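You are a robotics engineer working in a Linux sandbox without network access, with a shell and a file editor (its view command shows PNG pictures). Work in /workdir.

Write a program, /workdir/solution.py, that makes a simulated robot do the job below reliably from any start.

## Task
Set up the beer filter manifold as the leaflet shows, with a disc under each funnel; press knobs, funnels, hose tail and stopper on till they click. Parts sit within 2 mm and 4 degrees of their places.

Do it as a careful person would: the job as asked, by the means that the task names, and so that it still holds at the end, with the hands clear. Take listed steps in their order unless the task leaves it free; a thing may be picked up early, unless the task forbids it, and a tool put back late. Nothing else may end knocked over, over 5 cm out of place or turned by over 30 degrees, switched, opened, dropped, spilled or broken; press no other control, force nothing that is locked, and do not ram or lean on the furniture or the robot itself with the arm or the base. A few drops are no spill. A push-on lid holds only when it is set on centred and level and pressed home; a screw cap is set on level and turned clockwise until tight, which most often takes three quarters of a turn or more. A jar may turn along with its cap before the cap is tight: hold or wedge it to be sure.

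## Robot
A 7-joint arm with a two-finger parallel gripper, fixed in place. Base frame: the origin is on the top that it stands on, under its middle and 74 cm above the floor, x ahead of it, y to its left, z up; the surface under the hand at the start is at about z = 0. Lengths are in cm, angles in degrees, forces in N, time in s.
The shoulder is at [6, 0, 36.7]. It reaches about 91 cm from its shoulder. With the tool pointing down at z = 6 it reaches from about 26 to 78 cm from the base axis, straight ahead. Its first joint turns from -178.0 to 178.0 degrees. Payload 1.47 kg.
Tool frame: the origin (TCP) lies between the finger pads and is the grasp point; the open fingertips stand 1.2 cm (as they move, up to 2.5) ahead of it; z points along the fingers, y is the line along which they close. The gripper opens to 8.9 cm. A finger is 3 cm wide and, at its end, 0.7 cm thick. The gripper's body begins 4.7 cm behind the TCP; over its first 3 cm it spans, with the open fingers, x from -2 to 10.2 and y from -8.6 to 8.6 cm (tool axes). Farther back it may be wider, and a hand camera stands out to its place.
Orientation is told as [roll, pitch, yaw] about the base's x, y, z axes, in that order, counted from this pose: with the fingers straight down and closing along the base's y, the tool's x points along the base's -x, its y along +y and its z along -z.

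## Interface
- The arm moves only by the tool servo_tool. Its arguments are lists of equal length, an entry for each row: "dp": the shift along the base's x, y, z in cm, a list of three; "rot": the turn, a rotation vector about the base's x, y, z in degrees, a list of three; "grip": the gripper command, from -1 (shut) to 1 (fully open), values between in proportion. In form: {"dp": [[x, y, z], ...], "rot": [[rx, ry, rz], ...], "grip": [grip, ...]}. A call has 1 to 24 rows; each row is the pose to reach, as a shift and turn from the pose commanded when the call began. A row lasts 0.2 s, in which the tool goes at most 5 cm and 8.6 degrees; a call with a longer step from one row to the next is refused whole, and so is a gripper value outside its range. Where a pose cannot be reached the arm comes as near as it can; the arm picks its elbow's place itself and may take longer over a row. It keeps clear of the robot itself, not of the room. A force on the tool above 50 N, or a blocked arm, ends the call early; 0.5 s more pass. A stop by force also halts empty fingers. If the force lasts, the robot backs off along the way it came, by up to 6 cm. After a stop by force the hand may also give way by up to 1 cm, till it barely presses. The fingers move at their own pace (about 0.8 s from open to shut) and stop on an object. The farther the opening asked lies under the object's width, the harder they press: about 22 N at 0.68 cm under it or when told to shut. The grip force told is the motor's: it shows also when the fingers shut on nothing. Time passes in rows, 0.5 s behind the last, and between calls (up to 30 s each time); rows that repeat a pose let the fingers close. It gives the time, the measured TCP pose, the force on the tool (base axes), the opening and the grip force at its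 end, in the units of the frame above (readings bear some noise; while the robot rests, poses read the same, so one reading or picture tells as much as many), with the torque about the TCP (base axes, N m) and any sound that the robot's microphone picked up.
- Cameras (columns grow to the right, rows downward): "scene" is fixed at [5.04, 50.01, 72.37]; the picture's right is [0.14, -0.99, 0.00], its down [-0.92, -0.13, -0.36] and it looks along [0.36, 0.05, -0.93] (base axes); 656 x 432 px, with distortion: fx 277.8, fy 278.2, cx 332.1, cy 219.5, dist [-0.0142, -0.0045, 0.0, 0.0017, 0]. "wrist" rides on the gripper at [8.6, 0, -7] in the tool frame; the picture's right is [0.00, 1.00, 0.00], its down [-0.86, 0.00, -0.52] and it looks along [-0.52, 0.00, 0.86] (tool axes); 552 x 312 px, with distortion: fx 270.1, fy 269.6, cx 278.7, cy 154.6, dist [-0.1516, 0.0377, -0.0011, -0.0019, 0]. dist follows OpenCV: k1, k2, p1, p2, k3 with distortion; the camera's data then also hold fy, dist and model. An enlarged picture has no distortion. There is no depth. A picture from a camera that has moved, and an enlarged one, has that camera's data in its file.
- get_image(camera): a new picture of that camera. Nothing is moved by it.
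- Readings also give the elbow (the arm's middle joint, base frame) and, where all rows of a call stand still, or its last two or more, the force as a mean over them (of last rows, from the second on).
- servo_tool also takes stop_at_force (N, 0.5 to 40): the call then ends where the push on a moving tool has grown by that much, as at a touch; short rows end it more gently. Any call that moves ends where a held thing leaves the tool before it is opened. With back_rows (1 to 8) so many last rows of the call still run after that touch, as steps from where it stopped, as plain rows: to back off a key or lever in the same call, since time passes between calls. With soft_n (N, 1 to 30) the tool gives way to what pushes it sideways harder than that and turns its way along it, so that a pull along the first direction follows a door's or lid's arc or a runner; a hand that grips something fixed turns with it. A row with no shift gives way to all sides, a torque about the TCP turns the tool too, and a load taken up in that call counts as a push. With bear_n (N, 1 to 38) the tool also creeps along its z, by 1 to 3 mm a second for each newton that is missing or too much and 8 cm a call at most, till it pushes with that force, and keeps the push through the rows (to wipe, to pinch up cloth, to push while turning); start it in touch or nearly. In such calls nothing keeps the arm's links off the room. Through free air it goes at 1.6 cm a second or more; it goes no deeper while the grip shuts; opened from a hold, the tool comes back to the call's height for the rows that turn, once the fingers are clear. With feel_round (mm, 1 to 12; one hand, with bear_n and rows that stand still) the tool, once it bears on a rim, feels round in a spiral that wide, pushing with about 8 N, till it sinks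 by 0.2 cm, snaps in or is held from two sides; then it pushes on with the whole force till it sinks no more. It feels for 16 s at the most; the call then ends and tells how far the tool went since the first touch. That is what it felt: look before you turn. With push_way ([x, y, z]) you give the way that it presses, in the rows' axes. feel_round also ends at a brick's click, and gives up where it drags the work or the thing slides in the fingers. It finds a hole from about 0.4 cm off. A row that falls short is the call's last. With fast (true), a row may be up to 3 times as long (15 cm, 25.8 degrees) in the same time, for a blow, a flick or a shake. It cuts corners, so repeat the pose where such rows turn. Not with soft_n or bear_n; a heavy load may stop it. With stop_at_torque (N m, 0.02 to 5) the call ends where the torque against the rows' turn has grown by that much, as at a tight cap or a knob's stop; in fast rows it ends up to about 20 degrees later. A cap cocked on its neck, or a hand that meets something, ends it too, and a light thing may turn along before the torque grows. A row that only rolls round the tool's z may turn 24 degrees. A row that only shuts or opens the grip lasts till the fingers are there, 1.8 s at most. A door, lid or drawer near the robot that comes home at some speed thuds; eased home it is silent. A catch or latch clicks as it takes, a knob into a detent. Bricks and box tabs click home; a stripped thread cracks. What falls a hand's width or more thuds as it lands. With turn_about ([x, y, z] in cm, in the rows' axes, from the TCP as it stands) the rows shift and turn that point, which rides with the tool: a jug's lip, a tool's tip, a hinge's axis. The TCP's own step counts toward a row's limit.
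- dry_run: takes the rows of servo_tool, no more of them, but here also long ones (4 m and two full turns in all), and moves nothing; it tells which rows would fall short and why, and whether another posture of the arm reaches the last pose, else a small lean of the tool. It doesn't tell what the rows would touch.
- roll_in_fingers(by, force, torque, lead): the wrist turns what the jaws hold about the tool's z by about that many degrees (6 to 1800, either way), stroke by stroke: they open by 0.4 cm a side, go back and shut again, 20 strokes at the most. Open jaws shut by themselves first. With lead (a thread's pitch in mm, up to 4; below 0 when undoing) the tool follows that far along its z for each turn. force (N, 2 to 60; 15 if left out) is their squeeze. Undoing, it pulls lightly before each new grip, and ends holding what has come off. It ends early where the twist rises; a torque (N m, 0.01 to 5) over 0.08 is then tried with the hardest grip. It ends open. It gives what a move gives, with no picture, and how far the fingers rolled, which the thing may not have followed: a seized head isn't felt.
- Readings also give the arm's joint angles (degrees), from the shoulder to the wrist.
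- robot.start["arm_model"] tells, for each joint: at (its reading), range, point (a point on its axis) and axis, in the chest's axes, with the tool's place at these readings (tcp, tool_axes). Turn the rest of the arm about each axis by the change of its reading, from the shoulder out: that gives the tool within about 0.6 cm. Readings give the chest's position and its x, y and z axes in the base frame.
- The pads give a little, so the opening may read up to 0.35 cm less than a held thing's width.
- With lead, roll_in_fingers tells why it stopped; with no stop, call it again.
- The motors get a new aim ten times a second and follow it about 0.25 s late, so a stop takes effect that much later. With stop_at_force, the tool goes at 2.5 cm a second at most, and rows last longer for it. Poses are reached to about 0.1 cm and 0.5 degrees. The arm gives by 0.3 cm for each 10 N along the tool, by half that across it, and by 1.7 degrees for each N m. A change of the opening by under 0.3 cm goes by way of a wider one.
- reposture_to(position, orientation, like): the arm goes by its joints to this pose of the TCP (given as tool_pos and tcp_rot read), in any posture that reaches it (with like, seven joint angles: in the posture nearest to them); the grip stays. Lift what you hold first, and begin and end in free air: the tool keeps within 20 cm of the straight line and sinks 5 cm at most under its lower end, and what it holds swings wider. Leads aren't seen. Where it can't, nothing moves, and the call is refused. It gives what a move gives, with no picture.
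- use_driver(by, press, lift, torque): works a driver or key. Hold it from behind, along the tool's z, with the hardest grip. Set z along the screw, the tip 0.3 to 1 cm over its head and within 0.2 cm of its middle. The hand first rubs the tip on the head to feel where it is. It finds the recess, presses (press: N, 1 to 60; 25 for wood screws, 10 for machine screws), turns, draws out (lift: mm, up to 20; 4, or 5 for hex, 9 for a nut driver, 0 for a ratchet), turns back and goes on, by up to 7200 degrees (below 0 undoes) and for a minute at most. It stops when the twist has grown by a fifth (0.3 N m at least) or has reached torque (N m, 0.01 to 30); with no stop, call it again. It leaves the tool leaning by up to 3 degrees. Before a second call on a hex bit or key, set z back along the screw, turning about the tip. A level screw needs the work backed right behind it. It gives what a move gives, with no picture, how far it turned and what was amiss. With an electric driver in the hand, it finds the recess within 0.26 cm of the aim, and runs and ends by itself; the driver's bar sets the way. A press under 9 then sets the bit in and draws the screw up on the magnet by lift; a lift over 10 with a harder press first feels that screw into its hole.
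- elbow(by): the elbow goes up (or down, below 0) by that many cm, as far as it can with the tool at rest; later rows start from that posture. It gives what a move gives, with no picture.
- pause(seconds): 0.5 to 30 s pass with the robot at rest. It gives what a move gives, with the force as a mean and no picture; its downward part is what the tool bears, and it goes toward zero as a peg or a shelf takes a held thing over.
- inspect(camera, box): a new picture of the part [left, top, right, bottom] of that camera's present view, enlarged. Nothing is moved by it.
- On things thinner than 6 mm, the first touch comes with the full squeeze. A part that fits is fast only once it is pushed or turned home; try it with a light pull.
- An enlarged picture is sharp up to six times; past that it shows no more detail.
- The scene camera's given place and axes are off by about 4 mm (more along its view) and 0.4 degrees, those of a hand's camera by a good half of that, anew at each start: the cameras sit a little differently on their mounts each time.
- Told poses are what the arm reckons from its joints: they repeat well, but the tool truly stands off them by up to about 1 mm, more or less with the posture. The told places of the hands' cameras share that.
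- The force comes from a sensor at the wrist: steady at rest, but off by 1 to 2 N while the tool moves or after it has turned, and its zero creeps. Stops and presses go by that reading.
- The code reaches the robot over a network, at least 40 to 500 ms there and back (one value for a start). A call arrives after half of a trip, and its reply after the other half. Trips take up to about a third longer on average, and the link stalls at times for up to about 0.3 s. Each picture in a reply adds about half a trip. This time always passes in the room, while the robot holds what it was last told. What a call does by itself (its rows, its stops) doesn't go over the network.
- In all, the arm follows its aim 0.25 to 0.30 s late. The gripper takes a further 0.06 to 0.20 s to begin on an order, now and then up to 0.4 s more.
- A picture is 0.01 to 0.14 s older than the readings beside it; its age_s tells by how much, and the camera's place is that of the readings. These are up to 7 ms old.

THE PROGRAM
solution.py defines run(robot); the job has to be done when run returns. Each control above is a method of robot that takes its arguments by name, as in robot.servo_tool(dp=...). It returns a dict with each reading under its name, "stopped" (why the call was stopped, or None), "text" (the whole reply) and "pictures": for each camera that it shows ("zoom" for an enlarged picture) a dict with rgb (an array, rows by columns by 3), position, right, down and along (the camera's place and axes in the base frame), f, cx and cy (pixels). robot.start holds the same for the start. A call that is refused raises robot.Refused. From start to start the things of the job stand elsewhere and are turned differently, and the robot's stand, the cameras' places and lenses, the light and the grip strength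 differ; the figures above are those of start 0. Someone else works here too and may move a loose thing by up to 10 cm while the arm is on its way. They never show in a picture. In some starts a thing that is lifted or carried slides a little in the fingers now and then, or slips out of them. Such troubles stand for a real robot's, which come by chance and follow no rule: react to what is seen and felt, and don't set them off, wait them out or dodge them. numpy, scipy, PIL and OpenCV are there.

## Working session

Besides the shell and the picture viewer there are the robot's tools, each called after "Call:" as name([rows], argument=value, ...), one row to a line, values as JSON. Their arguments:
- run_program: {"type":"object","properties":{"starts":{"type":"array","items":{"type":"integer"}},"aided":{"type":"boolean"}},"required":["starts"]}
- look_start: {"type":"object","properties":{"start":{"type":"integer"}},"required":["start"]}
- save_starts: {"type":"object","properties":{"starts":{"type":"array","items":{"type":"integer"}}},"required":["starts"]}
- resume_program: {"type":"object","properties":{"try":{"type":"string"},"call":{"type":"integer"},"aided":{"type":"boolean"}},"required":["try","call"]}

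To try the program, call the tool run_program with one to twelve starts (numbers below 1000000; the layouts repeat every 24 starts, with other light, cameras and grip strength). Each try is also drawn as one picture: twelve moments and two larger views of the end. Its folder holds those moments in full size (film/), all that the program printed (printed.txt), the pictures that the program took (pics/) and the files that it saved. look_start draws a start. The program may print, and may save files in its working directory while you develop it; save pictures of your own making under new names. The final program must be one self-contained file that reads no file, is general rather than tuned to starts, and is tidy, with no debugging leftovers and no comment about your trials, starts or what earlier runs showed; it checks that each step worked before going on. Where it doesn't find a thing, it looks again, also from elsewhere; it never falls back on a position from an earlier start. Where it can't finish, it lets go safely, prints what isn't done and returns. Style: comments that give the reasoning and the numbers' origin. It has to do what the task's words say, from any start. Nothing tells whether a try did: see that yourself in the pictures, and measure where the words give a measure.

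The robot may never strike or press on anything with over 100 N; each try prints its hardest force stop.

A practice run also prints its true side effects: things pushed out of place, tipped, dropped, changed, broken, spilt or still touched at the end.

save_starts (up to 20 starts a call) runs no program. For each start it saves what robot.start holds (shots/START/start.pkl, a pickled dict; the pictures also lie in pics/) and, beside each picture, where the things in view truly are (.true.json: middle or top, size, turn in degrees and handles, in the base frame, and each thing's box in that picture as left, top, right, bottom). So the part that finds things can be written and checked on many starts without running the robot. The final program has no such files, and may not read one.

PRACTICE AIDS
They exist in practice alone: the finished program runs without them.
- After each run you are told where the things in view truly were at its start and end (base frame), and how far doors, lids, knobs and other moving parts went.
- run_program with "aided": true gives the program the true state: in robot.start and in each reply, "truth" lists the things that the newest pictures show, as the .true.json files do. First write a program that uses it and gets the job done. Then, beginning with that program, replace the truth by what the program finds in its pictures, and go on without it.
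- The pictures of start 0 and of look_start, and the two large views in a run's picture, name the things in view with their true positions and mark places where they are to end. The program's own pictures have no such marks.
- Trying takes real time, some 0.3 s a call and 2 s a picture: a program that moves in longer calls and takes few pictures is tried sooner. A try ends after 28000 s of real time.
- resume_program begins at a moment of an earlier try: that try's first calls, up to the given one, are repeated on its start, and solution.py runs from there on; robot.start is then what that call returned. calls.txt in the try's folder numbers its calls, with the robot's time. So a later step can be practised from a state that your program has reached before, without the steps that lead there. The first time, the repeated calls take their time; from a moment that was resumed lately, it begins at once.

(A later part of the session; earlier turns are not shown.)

```bash
cd /workdir && ls && wc -l src/*.py && cat dev/build.sh && cat src/a_geom.py src/b_view.py
```

```text
dev
pics
runs
shots
solution.py
src
start0
   179 src/a_geom.py
   173 src/b_view.py
   183 src/c_parts.py
   294 src/d_see.py
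   237 src/e_arm.py
   260 src/f_plan.py
   188 src/g_bench.py
   357 src/h_job.py
  1871 total
#!/bin/bash
# usage: build.sh [final]
cd /workdir; python - "$@" <<'PY'
import glob,sys
parts=[open(f).read().strip('\n') for f in sorted(glob.glob('src/*.py'))]
s='\n\n\n'.join(parts)+'\n'
if 'final' not in sys.argv: s+=open('dev/hooks.py').read()
for extra in sys.argv[1:]:
    if extra.endswith('.py'): s+=open(extra).read()
open('solution.py','w').write(s); compile(s,'solution.py','exec'); print(len(s.splitlines()),'lines')
PY
import contextlib
import itertools
import re

import cv2
import numpy as np
from scipy.sparse.csgraph import dijkstra
from scipy.spatial.distance import cdist
from scipy.spatial.transform import Rotation

UP = np.array([0.0, 0.0, 1.0])
SHOULDER = np.array([6.0, 0.0, 0.0])  # the foot of the first joint's axis


def unit(v):
    v = np.asarray(v, float)
    return v / np.maximum(np.linalg.norm(v, axis=-1, keepdims=True), 1e-12)


def turn(vector):
    """The matrix of a rotation vector in degrees."""
    return Rotation.from_rotvec(np.asarray(vector, float), degrees=True).as_matrix()


def turn_vector(matrix):
    return Rotation.from_matrix(matrix).as_rotvec(degrees=True)


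def swing(a, b):
    """The rotation vector of the shortest turn from direction a to direction b."""
    normal = np.cross(a, b)
    if np.linalg.norm(normal) < 1e-9:
        normal = across(a)
    return unit(normal) * angle(a, b)


def angle(a, b):
    return np.degrees(np.arctan2(np.linalg.norm(np.cross(a, b)), np.dot(a, b)))


def across(axis):
    """Some unit vector at right angles to the axis."""
    return unit(np.cross(axis, np.eye(3)[np.argmin(np.abs(axis))]))


def wrap(degrees):
    return (degrees + 180.0) % 360.0 - 180.0


def bearing(v):
    return np.degrees(np.arctan2(v[1], v[0]))


def level(degrees):
    """The level unit vector with that bearing."""
    return np.array([np.cos(np.radians(degrees)), np.sin(np.radians(degrees)), 0.0])


def apart(a, b):
    """The distance between two points as seen from above."""
    return np.hypot(a[0] - b[0], a[1] - b[1])


class Pose:
    """A rigid motion: the place and the axes (columns) of one frame in another."""

    def __init__(self, place=(0.0, 0.0, 0.0), axes=np.eye(3)):
        self.place, self.axes = np.array(place, float), np.array(axes, float)

    def __matmul__(self, other):
        return Pose(self.apply(other.place), self.axes @ other.axes)

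    def inverse(self):
        return Pose(-self.place @ self.axes, self.axes.T)

    def apply(self, points):
        return np.asarray(points, float) @ self.axes.T + self.place

    def local(self, points):
        return (np.asarray(points, float) - self.place) @ self.axes

    def shifted(self, shift):
        return Pose(self.place + shift, self.axes)

    def turned(self, vector, about):
        matrix = turn(vector)
        return Pose(about + matrix @ (self.place - about), matrix @ self.axes)

    @property
    def axis(self):
        return self.axes[:, 2]


def standing(foot, axis=UP):
    """The pose of a round part from the middle of its foot and its axis."""
    return Pose(foot, turn(swing(UP, axis)))


class Shape:
    """A solid of revolution, given by its half section: (radius, height) corners, counterclockwise.

    Unseen are the corners that make no edge in a picture. Inner is the weight of an edge with the solid on
    both of its sides, which may not show at all.
    """

    CELL = 0.02

    def __init__(self, section, unseen=(), inner=0.25):
        self.section, self.inner = np.array(section, float), inner
        self.radius, self.height = self.section.max(0)
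        self.bottom = self.section[:, 1].min()
        self.middle = np.array([0.0, 0.0, (self.bottom + self.height) / 2])
        self.bound = np.hypot(self.radius, (self.height - self.bottom) / 2)
        self.rims = [i for i, (r, _) in enumerate(self.section) if r > 0 and i not in unseen]
        cells = (self.section - [0, self.bottom]) / self.CELL + [0, 1]
        size = np.ceil(cells.max(0)).astype(int) + 3
        solid = np.zeros(size[::-1], np.uint8)
        cv2.fillPoly(solid, [np.round(cells * 16).astype(np.int32)], 1, shift=4)
        # Worn down by two cells, so that a point on the surface does not hide itself.
        self.solid = cv2.erode(solid, np.ones((5, 5), np.uint8)).astype(bool)
        self.known = {}

    def hides(self, points, eye):
        """Which of the points (own frame) does the solid hide from the eye?"""
        ways = unit(eye - points)
        nearest = np.einsum("ij,ij->i", self.middle - points, ways)
        close = np.linalg.norm(points + nearest[:, None] * ways - self.middle, axis=1) < self.bound
        steps = np.maximum(nearest[close, None] + np.arange(-self.bound, self.bound, 0.06), 0)
        samples = points[close, None] + steps[..., None] * ways[close, None]
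        rows = np.clip((samples[..., 2] - self.bottom) / self.CELL + 1.5, 0, len(self.solid) - 1)
        columns = np.minimum(np.hypot(samples[..., 0], samples[..., 1]) / self.CELL + 0.5, self.solid.shape[1] - 1)
        hidden = np.zeros(len(points), bool)
        hidden[close] = self.solid[rows.astype(int), columns.astype(int)].any(1)
        return hidden

    def edges(self, eye, spacing):
        """Points, tangents and weights (own frame) of the rims and side outlines that show from the eye."""
        sight = eye - self.middle
        # As the solid is round, eyes at about the same slant and distance share one result, turned about the axis.
        key = round(angle(sight, UP) / 1.5), round(10 * np.log(np.linalg.norm(sight))), round(4 * np.log(spacing))
            slant = np.radians(1.5 * key[0])
            self.known[key] = self.trace(self.middle + np.exp(key[1] / 10) * np.array([np.sin(slant), 0, np.cos(slant)]), np.exp(key[2] / 4))
        points, tangents, weights = self.known[key]
        axes = turn(UP * bearing(sight))
        return points @ axes.T, tangents @ axes.T, weights

    def trace(self, eye, spacing):
        points, tangents = [], []
        for r, z in self.section[self.rims]:
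            # Spread evenly as the eye sees the rim, not as it is.
            phi = np.linspace(0, 2 * np.pi, 361)
            ring, along = np.c_[r * np.cos(phi), r * np.sin(phi), z + 0 * phi], np.c_[-np.sin(phi), np.cos(phi), 0 * phi]
            length = np.cumsum(np.linalg.norm(np.cross(along, unit(eye - ring)), axis=1)) * r * phi[1]
            chosen = np.searchsorted(length, np.arange(spacing / 2, length[-1], spacing))
            points.append(ring[chosen])
            tangents.append(along[chosen])
        for (r0, z0), (r1, z1) in zip(self.section, self.section[1:]):
            if z1 - z0 < 0.2 or r0 == 0:
                continue
            # A cone's outline lies where its normal is at right angles to the line of sight.
            cosine = (r0 + (r1 - r0) / (z1 - z0) * (eye[2] - z0)) / max(eye[0], 1e-6)
            if abs(cosine) < 1:
                for phi in np.arccos(cosine) * np.array([-1, 1]):
                    ends = np.array([[r * np.cos(phi), r * np.sin(phi), z] for r, z in ((r0, z0), (r1, z1))])
                    count = int(np.linalg.norm(np.cross(ends[1] - ends[0], unit(eye - ends[0]))) / spacing) + 1
                    points.append(ends[0] + np.outer((np.arange(count) + 0.5) / count, ends[1] - ends[0]))
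                    tangents.append(np.tile(unit(ends[1] - ends[0]), (count, 1)))
        points, tangents = np.vstack(points), np.vstack(tangents)
        seen = ~self.hides(points, eye)
        points, tangents = points[seen], tangents[seen]
        ways = unit(points - eye)
        aside = 0.15 * unit(np.cross(tangents, ways))
        behind = points + 2 * self.bound * ways
        inner = self.hides(behind + aside, eye) & self.hides(behind - aside, eye)
        # Rims that fall on one line share its weight, or any straight edge would pass for all of them.
        gaps = cdist(ways, ways) * np.linalg.norm(eye - self.middle) / spacing
        crowd = np.exp(-0.5 * (gaps / 0.6) ** 2).sum(1) / 1.5  # 1 for a point of a lone line
        return points, tangents, np.where(inner, self.inner, 1.0) / np.maximum(crowd, 1)
# Hue, its spread, and the least and most saturation, read from pictures balanced on the table.
COLOURS = {"green": (128, 30, 0.25, 1), "red": (2, 14, 0.4, 1), "blue": (217, 20, 0.35, 1), "amber": (33, 12, 0.22, 0.7),
           "ivory": (40, 30, 0.07, 0.22), "shaded ivory": (40, 30, 0.07, 0.22),
           "pale": (50, 50, 0.035, 0.11), "steel": (0, 180, 0, 0.1), "black": (0, 180, 0, 0.3)}


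class Rig:
    """What is learnt about the hand's camera: how it truly sits against its told place, and its colour cast."""

    def __init__(self):
        self.error, self.cast = Pose(), np.ones(3, np.float32)


class View:
    """An enlarged (and so undistorted) picture, with its camera's told pose and its edge field."""

    def __init__(self, picture, told, rig, screens=()):
        self.picture, self.told, self.rig, self.screens, self.tints = picture, told, rig, list(screens), {}
        self.f, self.centre, rgb = picture["f"], np.array([picture["cx"], picture["cy"]]), np.ascontiguousarray(picture["rgb"])
        # A picture is pure black where it reaches beyond what the camera sees.
        self.valid = cv2.dilate(255 * (rgb.max(2) > 0).astype(np.uint8), np.ones((3, 3), np.uint8))
        self.valid = cv2.erode(self.valid, np.ones((11, 11), np.uint8), borderValue=0)
        self.rgb = cv2.GaussianBlur(rgb.astype(np.float32), (0, 0), 0.9)
        self.slopes = [cv2.Sobel(self.rgb, cv2.CV_32F, *order, scale=1 / 8) for order in ((1, 0), (0, 1))]
        # Most of a picture is bare table, so the lower slopes measure the grain.
        self.grain = max(np.percentile(np.linalg.norm(self.slopes[0], axis=2)[self.valid > 0], 35), 0.25)
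        self.field = edge_field(*self.slopes, self.grain) * (self.valid > 0)[..., None]

    @property
    def camera(self):
        return self.told @ self.rig.error

    def reduced(self, point, scale):
        """The same view with no more than about that many pixels to the centimetre at the point."""
        factor = scale / self.scale(point)
        if factor > 0.7:
            return self
        cx, cy = (self.centre + 0.5) * factor - 0.5
        rgb = cv2.resize(self.picture["rgb"], None, fx=factor, fy=factor, interpolation=cv2.INTER_AREA)
        return View(dict(self.picture, rgb=rgb, f=self.f * factor, cx=cx, cy=cy), self.told, self.rig, self.screens)

    def tint(self, colour):
        """1 where the picture has that colour, else 0. The table counts as neutral grey."""
        if colour not in self.tints:
            rgb = cv2.GaussianBlur(self.rgb, (0, 0), 0.8) / self.rig.cast
            hue, saturation, value = cv2.split(cv2.cvtColor(rgb, cv2.COLOR_RGB2HSV))
            middle, spread, least, most = COLOURS[colour]
            fits = (np.abs(wrap(hue - middle)) <= spread) & (saturation >= least) & (saturation <= most)
            if colour in ("black", "ivory", "pale"):
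                small = cv2.resize(np.clip(value, 0, 255).astype(np.uint8), None, fx=1 / 8, fy=1 / 8, interpolation=cv2.INTER_AREA)
                around = cv2.resize(cv2.medianBlur(small, 19), value.shape[::-1])
                fits &= value < 0.75 * around if colour == "black" else value > 1.15 * around
            self.tints[colour] = (fits & (self.valid > 0)).astype(np.float32)
        return self.tints[colour]

    def pixels(self, points):
        seen = self.camera.local(points)
        return seen[..., :2] / np.maximum(seen[..., 2:], 0.1) * self.f + self.centre

    def rays(self, pixels):
        flat = (np.asarray(pixels, float) - self.centre) / self.f
        return np.concatenate([flat, np.ones_like(flat[..., :1])], -1) @ self.camera.axes.T

    def at_height(self, pixels, z):
        rays = self.rays(pixels)
        return self.camera.place + rays * (z - self.camera.place[2]) / np.minimum(rays[..., 2:], -1e-3)

    def scale(self, point):
        """Pixels to the centimetre at that point."""
        return self.f / max(self.camera.local(point)[2], 1.0)

    def shows(self, points):
        return sample(self.valid, self.pixels(points)) > 200

    def sees(self, points, screens=()):
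        seen = self.shows(points)
        seen[seen] = ~is_screened(points[seen], self.camera.place, [*self.screens, *screens])
        return seen

    def margin(self, point):
        """How far (pixels) the point lies inside the picture's border."""
        pixel = self.pixels(point)
        return min(*pixel, *(self.valid.shape[::-1] - pixel))


def is_screened(points, eye, screens):
    """Which of the points does one of the screens ((shape, pose) pairs) hide from the eye?"""
    hidden = np.zeros(len(points), bool)
    for shape, pose in screens:
        if not hidden.all():
            hidden[~hidden] = shape.hides(pose.local(points[~hidden]), pose.local(eye))
    return hidden


def sample(image, pixels):
    """The image's values at fractional pixels; 0 outside it."""
    pixels = np.asarray(pixels, np.float32)
    if pixels.size == 0:
        return np.zeros(pixels.shape[:-1] + image.shape[2:], image.dtype)
    grid = pixels if pixels.ndim == 3 else pixels.reshape(-1, 1, 2)
    return cv2.remap(image, np.ascontiguousarray(grid), None, cv2.INTER_LINEAR).reshape(pixels.shape[:-1] + image.shape[2:])


def edge_field(dx, dy, grain):
    """Edge directions as doubled angles (so their sign drops out): length 1 for a sharp edge, 0 for grain and shading."""
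    xx, yy, xy = (dx * dx).sum(2), (dy * dy).sum(2), (dx * dy).sum(2)
    # Shading keeps its slope when it is blurred; an edge loses most of it.
    kept = (dx * cv2.GaussianBlur(dx, (0, 0), 3.5) + dy * cv2.GaussianBlur(dy, (0, 0), 3.5)).sum(2) / (xx + yy + 1e-6)
    return np.dstack([xx - yy, 2 * xy]) * (np.clip(3.5 * (1 - kept), 0, 1) / (xx + yy + (3 * grain) ** 2))[..., None]


class Outline:
    """The edges that a view should show of the pieces ((shape, pose) pairs), as a point every few pixels."""

    def __init__(self, view, pieces, screens=(), spacing=4.0):
        eye, found = view.camera.place, []
        for shape, pose in pieces:
            points, tangents, weights = np.zeros((0, 3)), np.zeros((0, 3)), np.zeros(0)
            if view.margin(pose.apply(shape.middle)) > -1.5 * shape.bound * view.scale(pose.place):
                points, tangents, weights = shape.edges(pose.local(eye), spacing / view.scale(pose.place))
            points, tangents = pose.apply(points), tangents @ pose.axes.T
            seen = view.sees(points, [other for other in [*pieces, *screens] if other[1] is not pose])
            found.append((points[seen], tangents[seen], weights[seen]))
        self.points, tangents, self.weights = (np.concatenate(column) for column in zip(*found))
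        self.view, self.pixels = view, view.pixels(self.points)
        across_x, across_y = unit(view.pixels(self.points + 0.01 * tangents) - self.pixels).T[::-1] * [[-1], [1]]
        self.normals = np.c_[across_x, across_y]
        self.doubled = np.c_[across_x ** 2 - across_y ** 2, 2 * across_x * across_y]

    def support(self):
        """The weighted sum of how well the picture's edges follow it: 1 a point if perfectly, 0 by chance."""
        return float((sample(self.view.field, self.pixels) * self.doubled).sum(1) @ self.weights)


class EdgeSearch:
    """The picture's edges within reach (pixels) of each point of an outline, measured along its normal."""

    def __init__(self, outline, reach):
        view, normals, seen = outline.view, outline.normals, outline.view.camera.local(outline.points)
        steps = np.arange(-reach, reach + 0.1, 0.5)
        grid = outline.pixels[:, None] + steps[:, None] * normals[:, None]
        dx, dy = (sample(slope, grid) for slope in view.slopes)
        slope = np.linalg.norm(dx * normals[:, None, :1] + dy * normals[:, None, 1:], axis=2)
        before, here, after = slope[:, :-2], slope[:, 1:-1], slope[:, 2:]
        self.offsets = steps[1:-1] + 0.25 * np.clip((after - before) / np.maximum(2 * here - before - after, 1e-6), -2, 2)
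        strength = np.maximum((sample(view.field, grid[:, 1:-1]) * outline.doubled[:, None]).sum(2), 0)
        self.strength = strength ** 2 * ((here > before) & (here >= after))
        # How many pixels each point moves along its normal for a shift of 1 cm in the room.
        rates = np.c_[normals, -(normals * seen[:, :2]).sum(1) / seen[:, 2]] * view.f / seen[:, 2:]
        self.rates, self.points, self.weights = rates @ view.camera.axes.T, outline.points, outline.weights

    def motion(self, about, axes=np.eye(3)):
        """The same for shifts along the axes (cm) and turns round them (degrees), as six columns."""
        return np.c_[self.rates @ axes, np.radians(np.cross(self.points - about, self.rates) @ axes)]


def settle(searches, rates, spreads, blurs, so_far=0.0):
    """The change of the unknowns that lays the outlines on the picture's edges.

    Each point is drawn to the edges near it, with a range (blurs, pixels) that shrinks step by step,
    so that it ends on one edge or lets go. Spreads are the unknowns' expected sizes.
    """
    offsets, strength, trust = (np.concatenate([getattr(s, name) for s in searches]) for name in ("offsets", "strength", "weights"))
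    change, stiffness = np.zeros(rates.shape[1]), 4 / np.asarray(spreads, float) ** 2
    for blur in np.repeat(blurs, 3):
        pull = strength * np.exp(-0.5 * ((offsets - (rates @ change)[:, None]) / blur) ** 2)
        total = pull.sum(1)
        aims, weights = (pull * offsets).sum(1) / (total + 1e-9), np.sqrt(trust) * total / (total + 0.2) / blur ** 2
        change = np.linalg.solve((rates.T * weights) @ rates + np.diag(stiffness),
                                 rates.T @ (weights * aims) - stiffness * so_far)
    return change
```

```bash
cd /workdir && cat src/c_parts.py src/d_see.py
```

```text
class Block:
    """An obstacle: a box, or a cylinder round its own z, and the margin that its doubtful place asks for."""

    def __init__(self, pose, half, margin, is_round=False):
        self.pose, self.half, self.margin, self.is_round = pose, np.array(half, float), margin, is_round

    def distance(self, points):
        out = np.abs(self.pose.local(points))
        if self.is_round:
            out = np.stack([np.hypot(out[..., 0], out[..., 1]), out[..., 2]], -1) - self.half[1:]
        else:
            out = out - self.half
        return np.linalg.norm(np.maximum(out, 0), axis=-1) + np.minimum(out.max(-1), 0) - self.margin

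    def hides(self, points, eye):
        """Which of the points (own frame) does the block hide from the eye?"""
        ways = eye - points + 1e-9
        enter, leave = np.sort([(-self.half - points) / ways, (self.half - points) / ways], axis=0)
        if self.is_round:
            flat = (ways[:, :2] ** 2).sum(1)
            nearest = -(points * ways)[:, :2].sum(1) / flat
            chord = np.sqrt(np.maximum(nearest ** 2 + (self.half[0] ** 2 - (points[:, :2] ** 2).sum(1)) / flat, 0))
            enter[:, 0], leave[:, 0] = nearest - chord, nearest + chord
        return np.minimum(leave.min(1), 1) > np.maximum(enter.max(1), 0)


def screens_near(blocks, point):
    """The blocks that may hide what is round the point, as the camera looks down at 40 degrees or more."""
    return [(block, block.pose) for block in blocks
            if block.distance(point) < 2 + 1.2 * (block.pose.place[2] + np.abs(block.pose.axes[2]) @ block.half)]


def box(pose, low, high, margin):
    low, high = np.array(low, float), np.array(high, float)
    return Block(pose @ Pose((low + high) / 2), (high - low) / 2, margin)


def drums(pose, sizes, margin):
    """Cylinders round the pose's z, each given by radius, lower end and upper end."""
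    return [Block(pose @ Pose((0, 0, (low + high) / 2)), (r, r, (high - low) / 2), margin, True) for r, low, high in sizes]


def placed(balls, poses):
    """The balls at each of the poses: an array of poses by balls by 4."""
    places, axes = np.array([p.place for p in poses]), np.array([p.axes for p in poses])
    centres = balls[:, :3] @ axes.transpose(0, 2, 1) + places[:, None]
    return np.concatenate([centres, np.broadcast_to(balls[:, 3:], centres.shape[:2] + (1,))], -1)


def clearances(balls, blocks):
    """The least gap between each set of balls and each block: an array of sets by blocks."""
    low, high = (balls[..., :3] - balls[..., 3:]).min((0, 1)), (balls[..., :3] + balls[..., 3:]).max((0, 1))
    gaps = np.full((len(balls), len(blocks)), 99.0)
    for i, block in enumerate(blocks):
        if np.linalg.norm(block.pose.place - np.clip(block.pose.place, low, high)) < np.linalg.norm(block.half) + 5:
            gaps[:, i] = (block.distance(balls[..., :3]) - balls[..., 3]).min(1)
    return gaps


class Kind:
    """A sort of part.

    bulk: cylinders that enclose it (radius, from, to). grips: the stretches that the pads can hold
    (width, from, to), the best first. tilts: the angles of its axis at which it can rest on a table.
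    rises: the heights at which it may stand upright, on the table, in its rack or on its pedestal.
    entry: how far it goes into or over its seat.
    """

    def __init__(self, name, colour, shape, bulk, grips, tilts, rises, entry, clicks):
        self.name, self.colour, self.shape, self.bulk, self.grips = name, colour, shape, bulk, grips
        self.tilts, self.rises, self.entry, self.clicks = tilts, rises, entry, clicks

    def resting(self, spot, tilt, heading=0.0):
        """Its pose on the table with its middle over the spot and its top leaning toward the heading."""
        axes = turn([0, 0, heading]) @ turn([0, tilt, 0])
        pose = Pose(np.array([spot[0], spot[1], 0.0]) - axes @ self.shape.middle * [1, 1, 0], axes)
        return pose.shifted(-UP * self.lowest(pose))

    def lowest(self, pose):
        r, z = self.shape.section.T
        return pose.place[2] + (z * pose.axis[2] - r * np.hypot(*pose.axis[:2])).min()

    def middle(self, pose):
        return pose.apply(self.shape.middle)

    def balls(self, least=0.0):
        """Balls (x, y, z, radius) that stand for it, or for what is wider than that radius, in clearance tests."""
        return np.array([[*level(a)[:2] * (r - 0.3), z, 0.3] for r, low, high in self.bulk if r > least
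                         for z in np.linspace(low + 0.3, high - 0.3, int((high - low) / 2) + 2) for a in range(0, 360, 45)])


# All sections are in cm, measured from close pictures of the parts from several sides.
KNOB = Kind("valve knob", "green", Shape([(0, 0), (1.2, 0), (1.21, 1.87), (1.08, 2), (0, 2)]),
            bulk=[(1.2, 0, 2)], grips=[(2.4, 0, 1.9)], tilts=(0, 90, 180), rises=(0,), entry=1.1, clicks=True)
TAIL = Kind("hose tail", "red",
            Shape([(0, 0), (0.5, 0), (0.59, 0.09), (0.59, 1.4), (1.04, 1.4), (1.04, 2.8), (0.56, 2.8), (0.46, 3.5),
                   (0.57, 3.5), (0.46, 4.2), (0.57, 4.2), (0.46, 4.9), (0, 4.9)], unseen=(1, 7, 9)),
            bulk=[(0.6, 0, 4.9), (1.05, 1.4, 2.8)], grips=[(2.1, 1.4, 2.8), (1.15, 2.9, 4.9), (1.2, 0, 1.3)],
            tilts=(0, 90), rises=(0, 1), entry=1.4, clicks=True)
STOPPER = Kind("stopper", "black",
               Shape([(0, 0), (0.5, 0), (0.59, 0.09), (0.59, 1.4), (1.03, 1.4), (1.03, 3.05), (0.9, 3.2), (0, 3.2)], unseen=(1,)),
               bulk=[(0.6, 0, 1.4), (1.05, 1.4, 3.2)], grips=[(2.1, 1.4, 3.1)], tilts=(0, 90, 180), rises=(0, 1),
               entry=1.4, clicks=True)
HEAD = Kind("filter head", "steel",
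            Shape([(0, 0), (0.7, 0), (0.8, 0.1), (0.8, 2.6), (1.4, 2.6), (1.4, 3), (2.4, 4), (2.4, 5.2), (2.31, 5.3),
                   (2.16, 5.3), (2.05, 5.18), (2.05, 4.97), (0, 4.97)], unseen=(1,)),
            bulk=[(0.8, 0, 2.6), (1.7, 2.6, 3.5), (2.4, 3.5, 5.3)], grips=[(4.8, 4, 5.25), (1.6, 0, 2.5)],
            tilts=(0, 70, 90, 180), rises=(0, 1), entry=2.6, clicks=False)
DISC = Kind("disc", "ivory", Shape([(0, 0), (1.98, 0), (1.98, 0.56), (0, 0.6)], inner=1),
            bulk=[(2, 0, 0.6)], grips=[(4.0, 0, 0.6)], tilts=(0,), rises=(1.8, 0), entry=0.3, clicks=False)
FUNNEL = Kind("funnel", "amber",
              Shape([(2.45, 0), (2.89, 0), (2.89, 1.4), (2.47, 1.4), (2.82, 6.8), (2.48, 6.8), (2.15, 1.4), (1.85, 1.4),
                     (1.85, 1), (2.45, 1)], unseen=(6, 7, 8, 9)),
              bulk=[(2.9, 0, 1.4), (2.8, 1.4, 6.8)], grips=[(5.6, 4.8, 6.8)], tilts=(0, 90, 180), rises=(0,), entry=0.8, clicks=True)
LID = Kind("lid", "blue",
           Shape([(0, 0), (2.29, 0), (2.4, 0.68), (2.9, 0.68), (2.9, 0.9), (2.8, 1), (0.8, 1), (0.8, 2.6), (0.6, 2.8), (0, 2.8)]),
           bulk=[(2.4, 0, 0.7), (2.9, 0.7, 1), (0.8, 1, 2.8)], grips=[(1.6, 1, 2.7), (5.8, 0.65, 1)], tilts=(0, 143, 180), rises=(0,),
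           entry=0.7, clicks=False)
KINDS = (KNOB, TAIL, STOPPER, HEAD, DISC, FUNNEL, LID)  # the order of the leaflet's steps

# The manifold's own round fittings, with heights over the table.
SOCKET = Shape([(0, 5.5), (1.4, 5.5), (1.4, 8.2), (1, 8.2), (0.84, 8), (0.84, 5.7), (0, 5.7)], unseen=(1, 5))
PORT = Shape([(0, 5.1), (1.15, 5.1), (1.15, 6.4), (0.78, 6.4), (0.63, 6.24), (0.63, 5.3), (0, 5.3)], unseen=(1, 5))
VALVE = Shape([(0, 2.1), (1.15, 2.1), (1.15, 4.7), (1.05, 4.8), (0.4, 4.8), (0.4, 5.78), (0.28, 5.9), (0, 5.9)])


class Station:
    """A fitting of the manifold, the parts that it takes (kind, height of the foot), and how many are on."""

    def __init__(self, name, fitting, x, y, takes):
        self.name, self.fitting, self.spot, self.takes, self.filled = name, fitting, np.array([x, y, 0.0]), takes, 0

    def wants(self):
        return self.takes[self.filled][0] if self.filled < len(self.takes) else None

    def seat(self, manifold, layer=None):
        return manifold @ Pose(self.spot + UP * self.takes[self.filled if layer is None else layer][1])

    def pieces(self, manifold):
        return [(self.fitting, manifold @ Pose(self.spot))] + [
            (kind.shape, self.seat(manifold, layer)) for layer, (kind, _) in enumerate(self.takes[:self.filled])]

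    def blocks(self, manifold):
        blocks = drums(manifold @ Pose(self.spot), [(self.fitting.radius, 2, 4.8 if self.fitting is VALVE else self.fitting.height)], 0.05)
        if self.fitting is VALVE:
            blocks += drums(manifold @ Pose(self.spot), [(0.4, 4.8, 5.9)], 0.05)
        for layer, (kind, _) in enumerate(self.takes[:self.filled]):
            blocks += drums(self.seat(manifold, layer), kind.bulk, 0.05)
        return blocks


def manifold_stations():
    """The manifold's frame lies on the table under its middle socket, with x toward the red port."""
    stack = [(HEAD, 5.6), (DISC, 10.58), (FUNNEL, 10.1), (LID, 16.22)]
    columns = (("left", -9.5), ("middle", 0.0), ("right", 9.5))
    return ([Station(f"{name} valve", VALVE, x, -5.2, [(KNOB, 4.8)]) for name, x in columns]
            + [Station("red port", PORT, 15.5, 0, [(TAIL, 5.0)]), Station("black port", PORT, -15.5, 0, [(STOPPER, 5.0)])]
            + [Station(f"{name} socket", SOCKET, x, 0, stack) for name, x in columns])


def manifold_frame_blocks(pose):
    """The pipe, the valves' arms and the two gabled end plates."""
    blocks = [Block(pose @ Pose((0, 0, 3.7), turn([0, 90, 0])), (1.5, 1.5, 18), 0.1, True)]
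    blocks += [box(pose, (x - 0.7, -5, 2.8), (x + 0.7, 0, 4.4), 0.1) for x in (-9.5, 0, 9.5)]
    for x in (-18.1, 18.1):
        blocks += [box(pose, (x - 0.65, -y, 0), (x + 0.65, y, z), 0.1) for y, z in ((2.8, 6.3), (4.4, 5.2), (6.1, 3.6))]
    return blocks


# The robot's mounting plate on its foot, and its column; then the post on the plate's back corner.
ROBOT_STAND = ([box(Pose(), (-14, -13, 6.3), (14.2, 21.5, 10.1), 0.4)] + drums(Pose(), [(15, 0, 2)], 0.3)
               + drums(Pose(SHOULDER), [(6.5, 10, 36)], 0.5))
POST = drums(Pose((-10, 17, 0)), [(2.5, 10, 150)], 0.5)

RACKS = ((10.8, 3.6), (5.6, 2.4))  # half the length, and the height, of the heads' rack and of the small one
LEAFLET_SLOPE = np.radians(59.5)


def leaflet_blocks(pose):
    """The leaflet (42 by 35 cm), its prop, and the wall that it stands against."""
    face = pose @ Pose(axes=turn([0, -np.degrees(LEAFLET_SLOPE), 0]))
    return [box(face, (0, -21.1, -2), (35.5, 21.1, 0), 0.8), box(pose, (9, -21.1, 0), (24, 21.1, 15), 0.8),
            box(pose, (3, -21.1, 0), (24, 21.1, 5), 0.8), box(Pose(pose.place), (20, -200, 0), (40, 200, 200), 1.0)]
# Scores of true matches run from 0.55 to 0.95; look-alikes stay below 0.5.
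SURE, LIKELY = 0.55, 0.38
FIXED = 1e-4  # the spread of a shift or turn that a fit is to leave alone


class Thing:
    """A loose part as last seen, and how well the pictures bore it out (0 to 1)."""

    def __init__(self, kind, pose, score):
        self.kind, self.pose, self.score = kind, pose, score
        self.middle, self.tilt = kind.middle(pose), angle(pose.axis, UP)

    def is_like(self, other, within, degrees=20):
        return np.linalg.norm(self.middle - other.middle) < within and angle(self.pose.axis, other.pose.axis) < degrees

    def shows_in(self, view, screens):
        return view.sees((self.middle + 0.4 * UP)[None], screens)[0]

    def blocks(self, margin=0.3):
        return drums(self.pose, self.kind.bulk, margin)

    def stand(self):
        """The pedestal that a raised disc must be on."""
        return drums(self.pose, [(1.6, -self.pose.place[2], 0)], 0.1) if self.kind is DISC and self.pose.place[2] > 1 else []


def fit(views, pieces, pose, shifts, turns, reach, about=(0, 0, 0), screens=(), axes=np.eye(3)):
    """Move a rigid group of pieces from the pose till its outline lies on the views' edges.

    Shifts (cm) and turns (degrees) are how far it may be off along and round the axes;
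    reach (cm) is how far edges are looked for. Returns the pose and the outline's agreement.
    """
    so_far, scale = np.zeros(6), max(view.scale(pose.apply(about)) for view in views)
    for pixels in (np.clip(reach * scale, 4, 40), np.clip(reach * scale / 3, 4, 12), 4):
        centre, group = pose.apply(about), [(shape, pose @ own) for shape, own in pieces]
        outlines = [Outline(view, group, screens) for view in views]
        searches = [EdgeSearch(outline, np.round(pixels)) for outline in outlines if len(outline.points)]
        if not searches:
            return pose, 0.0
        rates = np.vstack([search.motion(centre, axes) for search in searches])
        change = settle(searches, rates, [*shifts, *turns], np.geomspace(pixels / 2, 1, 4), so_far)
        pose, so_far = pose.turned(axes @ change[3:], centre).shifted(axes @ change[:3]), so_far + change
    return pose, match(views, [(shape, pose @ own) for shape, own in pieces], screens)


def match(views, pieces, screens=()):
    """How well the views' edges follow the pieces' outline: near 1 for a perfect match, near 0 by chance."""
    outlines = [Outline(view, pieces, screens) for view in views]
    return sum(outline.support() for outline in outlines) / max(sum(outline.weights.sum() for outline in outlines), 10)


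def colour_match(view, kind, pose):
    """1 if the part's colour fills its outline and ends there, down to 0 if it does neither."""
    view, circle = view.reduced(pose.place, 10), np.array([level(a) for a in range(0, 360, 15)])
    rings = np.array([view.pixels(pose.apply(r * circle + z * UP)) for r, z in kind.shape.section]).round().astype(np.int32)
    inside = np.zeros(view.valid.shape, np.uint8)
    for pair in zip(rings, rings[1:]):
        cv2.fillConvexPoly(inside, cv2.convexHull(np.vstack(pair)), 1)
    outside = cv2.distanceTransform(1 - inside, cv2.DIST_L2, 3) / view.scale(pose.place)
    # In the hand's shadow, a disc may be no lighter than what is round it.
    areas = ("shaded ivory" if kind is DISC else kind.colour, inside > 0), (kind.colour, (outside > 0.3) & (outside < 0.9))
    share, spill = (view.tint(colour)[mask].sum() / max((view.valid[mask] > 0).sum(), 1) for colour, mask in areas)
    # Shadows and highlights, and the funnel's bore and collar, take up to two thirds of the outline.
    return min(1.0, share / 0.33) * (1.0 if kind.colour in ("steel", "black") else max(1 - 2 * spill, 0))


def scan(view, kind, pose, reach, screens=(), plane=np.eye(3)[:2]):
    """Slide the part in a plane, within reach of the pose, to where its outline agrees best."""
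    outline = Outline(view, [(kind.shape, pose)], screens, spacing=3.0)
    if len(outline.points) < 20:
        return Thing(kind, pose, 0.0)
    total, middle = np.cumsum(outline.weights), kind.middle(pose)
    keep = np.searchsorted(total, np.linspace(0, total[-1], 70, endpoint=False))
    steps = np.arange(-reach, reach + 0.01, min(0.22, 2.2 / view.scale(middle)))
    shifts = np.dstack(np.meshgrid(steps, steps)).reshape(-1, 2) @ plane
    moves = (view.pixels(middle + shifts) - view.pixels(middle)).astype(np.float32)
    field = sample(view.field, outline.pixels[keep].astype(np.float32) + moves[:, None])
    scores = field.reshape(len(shifts), -1) @ outline.doubled[keep].ravel() / len(keep)
    return Thing(kind, pose.shifted(shifts[scores.argmax()]), scores.max())


def guesses_near(view, kind, spot, toppled, screens=()):
    """How the part might rest within 2.8 cm of the spot: upright, or else in any other way."""
    view = view.reduced(spot, 10)
    if toppled:
        return [scan(view, kind, kind.resting(spot, tilt, heading), 2.8, screens)
                for tilt in kind.tilts[1:] for heading in range(0, 360, 360 if tilt == 180 else 15)]
    # One picture can't tell a part on the table from one that stands a little higher on the same line of sight.
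    guess = scan(view, kind, kind.resting(spot, 0).shifted(UP * kind.rises[0]), 2.8, screens)
    sight = guess.middle - view.camera.place
    return [Thing(kind, guess.pose.shifted(sight * (rise - kind.rises[0]) / sight[2]), guess.score) for rise in kind.rises]


def refine(views, guess, blocks, reach=0.4):
    """The guess, fitted to those of the views that show it among the blocks, and scored by outline and colour."""
    kind, screens = guess.kind, screens_near(blocks, guess.middle)
    views = [view for view in views if guess.shows_in(view, screens)]
    if not views:
        return Thing(kind, guess.pose, 0.0)
    lean = 1.0 if guess.tilt < 4 or guess.tilt > 176 else 12.0
    pose, score = fit(views, [(kind.shape, Pose())], guess.pose, [0.7] * 3, [lean] * 3, reach, kind.shape.middle, screens)
    return Thing(kind, pose, score * np.mean([colour_match(view, kind, pose) for view in views]))


def grounded(thing, eye, within):
    """The part set straight and moved along the line of sight to a height at which it can rest, if one is that near."""
    kind, pose, sight = thing.kind, thing.pose, thing.middle - eye
    if thing.tilt < 3.5:
        pose = Pose(thing.middle - kind.shape.middle)
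    drop = min((rise - kind.lowest(pose) for rise in (kind.rises if thing.tilt < 3.5 else [0])), key=abs)
    return Thing(kind, pose.shifted(sight * drop / min(sight[2], -1)) if abs(drop) < within else pose, thing.score)


def best_of(views, guesses, tries, blocks):
    """The most promising guesses that differ from each other, refined; best first."""
    chosen = []
    for guess in sorted(guesses, key=lambda g: -g.score):
        rivals = [other for other in chosen if guess.is_like(other, 2, 181)]
        if len(rivals) < 5 and not any(guess.is_like(other, 0.6, 10) for other in rivals):
            chosen.append(guess)
        if len(chosen) == tries:
            break
    return sorted((refine(views, guess, blocks) for guess in chosen), key=lambda thing: -thing.score)


def balance(rig, views):
    """Take the camera's colour cast from the ring round the robot, which is mostly bare grey table."""
    ring = np.array([SHOULDER + r * level(a) for r in range(22, 50, 2) for a in range(-90, 91, 2)])
    colours = np.vstack([sample(view.rgb, view.pixels(ring[view.shows(ring)])) for view in views])
    rig.cast = np.median(colours / colours.mean(1, keepdims=True), 0).astype(np.float32)


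def calibrate(rig, views, pieces, pose):
    """Fit the camera's mounting and the manifold together, to views of it from several sides."""
    so_far = np.zeros(9)
    for reach in (16, 12, 8, 5, 4):
        outlines = [Outline(view, [(shape, pose @ own) for shape, own in pieces]) for view in views]
        searches = [(outline.view.camera, EdgeSearch(outline, reach)) for outline in outlines if len(outline.points)]
        rates = np.vstack([np.c_[-search.motion(camera.place, camera.axes), search.motion(pose.place)[:, [0, 1, 5]]]
                           for camera, search in searches])
        change = settle([search for _, search in searches], rates, [0.3] * 6 + [1, 1, 2], np.geomspace(reach / 2, 1, 4), so_far)
        rig.error, so_far = rig.error @ Pose(change[:3], turn(change[3:6])), so_far + change
        pose = pose.turned(UP * change[8], pose.place).shifted([*change[6:8], 0])
    return pose


class Chart:
    """Pictures laid out as a map of the table, for things at a given height."""

    CELL = 0.4
    GRID = np.dstack(np.meshgrid(np.arange(-24, 90, CELL), np.arange(-90, 90, CELL), [0.0], indexing="ij"))

    def __init__(self, views):
        self.views = views

    def layer(self, image_of, z):
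        total, count = np.zeros((2, *self.GRID.shape[:2]), np.float32)
        for view in self.views:
            pixels = view.pixels(self.GRID + UP * z)
            shown = sample(view.valid, pixels) > 200
            total += sample(image_of(view), pixels) * shown
            count += shown
        return total / np.maximum(count, 0.5)

    def colour(self, name, z, blur=0.4):
        return cv2.GaussianBlur(self.layer(lambda view: view.tint(name), z), (0, 0), blur / self.CELL)

    def lightness(self, z):
        """As a logarithm, so that a step in it is the same in light and shade; about 0 on the table."""
        grey = np.log(self.layer(lambda view: view.rgb[..., 1], z) + 1)
        return np.clip(grey - np.median(grey[grey > 0]), -0.7, 0.7) * (grey > 0)

    def best_pose(self, marks, headings):
        """The level pose that best lays marks (a layer, points, a weight) on their layers, and its score."""
        rows, columns = self.GRID.shape[:2]
        marks = [(np.pad(layer * weight / len(points), 200), points) for layer, points, weight in marks]
        best = (-9.0, None)
        for heading in headings:
            axes, total = turn([0, 0, heading]), np.zeros((rows, columns), np.float32)
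            for layer, points in marks:
                for i, j in np.round(np.array(points) @ axes[:2, :2].T / self.CELL).astype(int) + 200:
                    total += layer[i:i + rows, j:j + columns]
            if total.max() > best[0]:
                best = total.max(), Pose(self.GRID.reshape(-1, 3)[total.argmax()], axes)
        return best[1], best[0]

    def covered(self, blocks, z, room=0.0):
        mask = np.zeros(self.GRID.shape[:2], bool)
        for block in blocks:
            span = np.linalg.norm(block.half) + block.margin + room
            part = tuple(slice(*np.maximum((block.pose.place[i] + [-span, span] - self.GRID[0, 0, i]) / self.CELL, 0).astype(int))
                         for i in (0, 1))
            mask[part] |= block.distance(self.GRID[part] + UP * z) < room
        return mask


def grid(xs, ys):
    return list(itertools.product(xs, ys))


def find_table(chart):
    """A box round the table's top, which measures 85 by 130 cm and lies square to the robot, from its long edges."""
    grey, x, y = chart.lightness(0), 42.5, 65
    ends, sides = (cv2.dilate(np.minimum(np.abs(cv2.blur(np.gradient(grey, axis=axis), size)), 0.1), np.ones((3, 3), np.uint8))
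                   for axis, size in ((0, (15, 1)), (1, (1, 15))))
    marks = [(ends, grid([-x, x], np.linspace(-y, y, 30)), 1.0), (sides, grid(np.linspace(-x, x, 20), [-y, y]), 1.0)]
    return box(chart.best_pose(marks, [0])[0], (-x, -y, -30), (x, y, 30), 0)


def find_leaflet(chart, table):
    """The leaflet's frame: on the table at the middle of its lower edge, with x toward its back.

    It faces the robot from the table's far half, and its border is some 1.7 times as light as what is round it.
    """
    far_half, along = chart.covered([table], 0) & (chart.GRID[..., 0] > table.pose.place[0]), range(-20, 21, 4)
    marks = [(chart.lightness(0.5) - 2 * ~far_half, grid([0.3], along), 2.0), (chart.lightness(0), grid([-0.8], along), -2.0)]
    for up in (4, 10, 16):
        layer, x = chart.lightness(up * np.sin(LEAFLET_SLOPE)), up * np.cos(LEAFLET_SLOPE)
        marks += [(layer, grid([x], [-20.2, 20.2]), 1.0), (layer, grid([x], [-22, 22]), -1.0)]
    pose, score = chart.best_pose(marks, np.arange(-30, 30, 1.5))
    return pose if score > 2 else None


def find_manifold(chart):
    """A first guess from its two blue end plates and its red port."""
    blue = chart.colour("blue", 4.5)
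    marks = [(blue, grid([-18.1, 18.1], range(-4, 5, 2)), 1.0), (blue, grid([-20.5, 20.5], [-3, 0, 3]), -0.5),
             (chart.colour("red", 6.2, 0.6), [(15.5, 0)], 0.7)]
    return chart.best_pose(marks, np.arange(0, 360, 2.0))[0]


def find_racks(chart, known):
    """Blocks for the two white racks, as far as they show."""
    blocks = []
    for half, top in RACKS:
        layer, along = chart.colour("pale", top) * ~chart.covered(known + blocks, top - 1), np.linspace(0.6 - half, half - 0.6, 8)
        marks = [(layer, grid(along, [-1.4, 1.4]), 1.0), (layer, grid(along[::2], [-2.6, 2.6]), -0.5),
                 (layer, grid([-half - 0.7, half + 0.7], [-1, 1]), -0.3)]
        pose, score = chart.best_pose(marks, np.arange(0, 180, 2.0))
        if score > 0.35:
            blocks += [box(pose, (-half, -1.95, 0), (half, 1.95, top), 0.25), box(pose, (-half, -3.2, 0), (half, 3.2, 0.5), 0.1)]
    return blocks


def curved_edges(view):
    """The density of edges, less those that run in one direction, over about a head's width."""
    blur, strength = 1.5 * view.f / view.camera.place[2], np.linalg.norm(view.field, axis=2)
    clear = strength > 0.6
    return cv2.GaussianBlur(strength * clear, (0, 0), blur) - np.linalg.norm(cv2.GaussianBlur(view.field * clear[..., None], (0, 0), blur), axis=2)


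def find_parts(chart, kind, count, table, known, near=None, doubted=()):
    """Up to that many parts of the kind that are clear of the known blocks, anywhere on the table or near a point.

    Doubted things are those that a closer look did not bear out; their like ranks lower.
    """
    z = kind.shape.middle[2] + np.mean(kind.rises) / 2
    # Steel is as grey as the table, so only its curved edges give it away.
    signs = 4 * chart.layer(curved_edges, z + 1) if kind is HEAD else chart.colour(kind.colour, z)
    signs *= chart.covered([table], 0, -1) & ~chart.covered(known, min(z, 1.5), 0.8 if kind is HEAD else 0)
    if near is not None:
        signs *= np.linalg.norm(chart.GRID[..., :2] - near[:2], axis=2) < 16
    found, things = [], []
    # The last rounds are for a part that most of the views don't show.
    for least, toppled in itertools.product((0.4, 0.17), (False, True)):
        guesses, taken = [], known + [block for thing in found if thing.score > SURE for block in thing.blocks(0)]
        points = chart.GRID[(signs > least) & ~chart.covered(taken[len(known):], z, 2)]
        squares = np.round(points / 4) * 4
        for spot in np.unique(squares, axis=0):
            here, screens = (squares == spot).all(1), screens_near(taken, spot)
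            shown = {view: view.sees(points[here] + UP * z, screens).mean() for view in chart.views if view.margin(spot) > 0}
            for view in sorted(filter(shown.get, shown), key=lambda view: -view.margin(spot) - 400 * shown[view])[:2 - toppled]:
                guesses += guesses_near(view, kind, spot, toppled, screens)
        guesses = [guess for guess in guesses if guess.score > 0.2 and is_free(guess, taken)]
        for thing in best_of(chart.views, guesses, (10 + 4 * count) * (1 + 2 * toppled), taken):
            # The table's own edge, and the floor beyond it, lend their lines to anything near them.
            doubts = sum(thing.is_like(other, 1.2) for other in doubted) + (table.distance(thing.middle) > -7)
            things.append(Thing(kind, thing.pose, thing.score * 0.75 ** doubts))
        found = []
        for thing in sorted(things, key=lambda thing: -thing.score):
            if thing.score > LIKELY and len(found) < count and is_free(thing, known + [b for f in found for b in f.blocks(0)]):
                found.append(thing)
        if len(found) == count and found[-1].score > SURE and (toppled or near is None):
            break
    return found


def is_free(thing, blocks):
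    """Does the part rest on or near the table, without its body cutting deeply into any of the blocks?"""
    # A stem may stand in a rack's hole, but not in another part.
    body, whole = (clearances(placed(thing.kind.balls(least), [thing.pose]), blocks)[0] for least in (1.0, 0.0))
    gaps = np.where([block.is_round for block in blocks], whole, body) + [block.margin for block in blocks]
    core = np.array([thing.pose.apply(UP * thing.kind.grips[0][2]), thing.middle + 0.4 * UP])
    return -1 < thing.kind.lowest(thing.pose) and (gaps > -0.6).all() and all(block.distance(core).min() > -block.margin for block in blocks)
```

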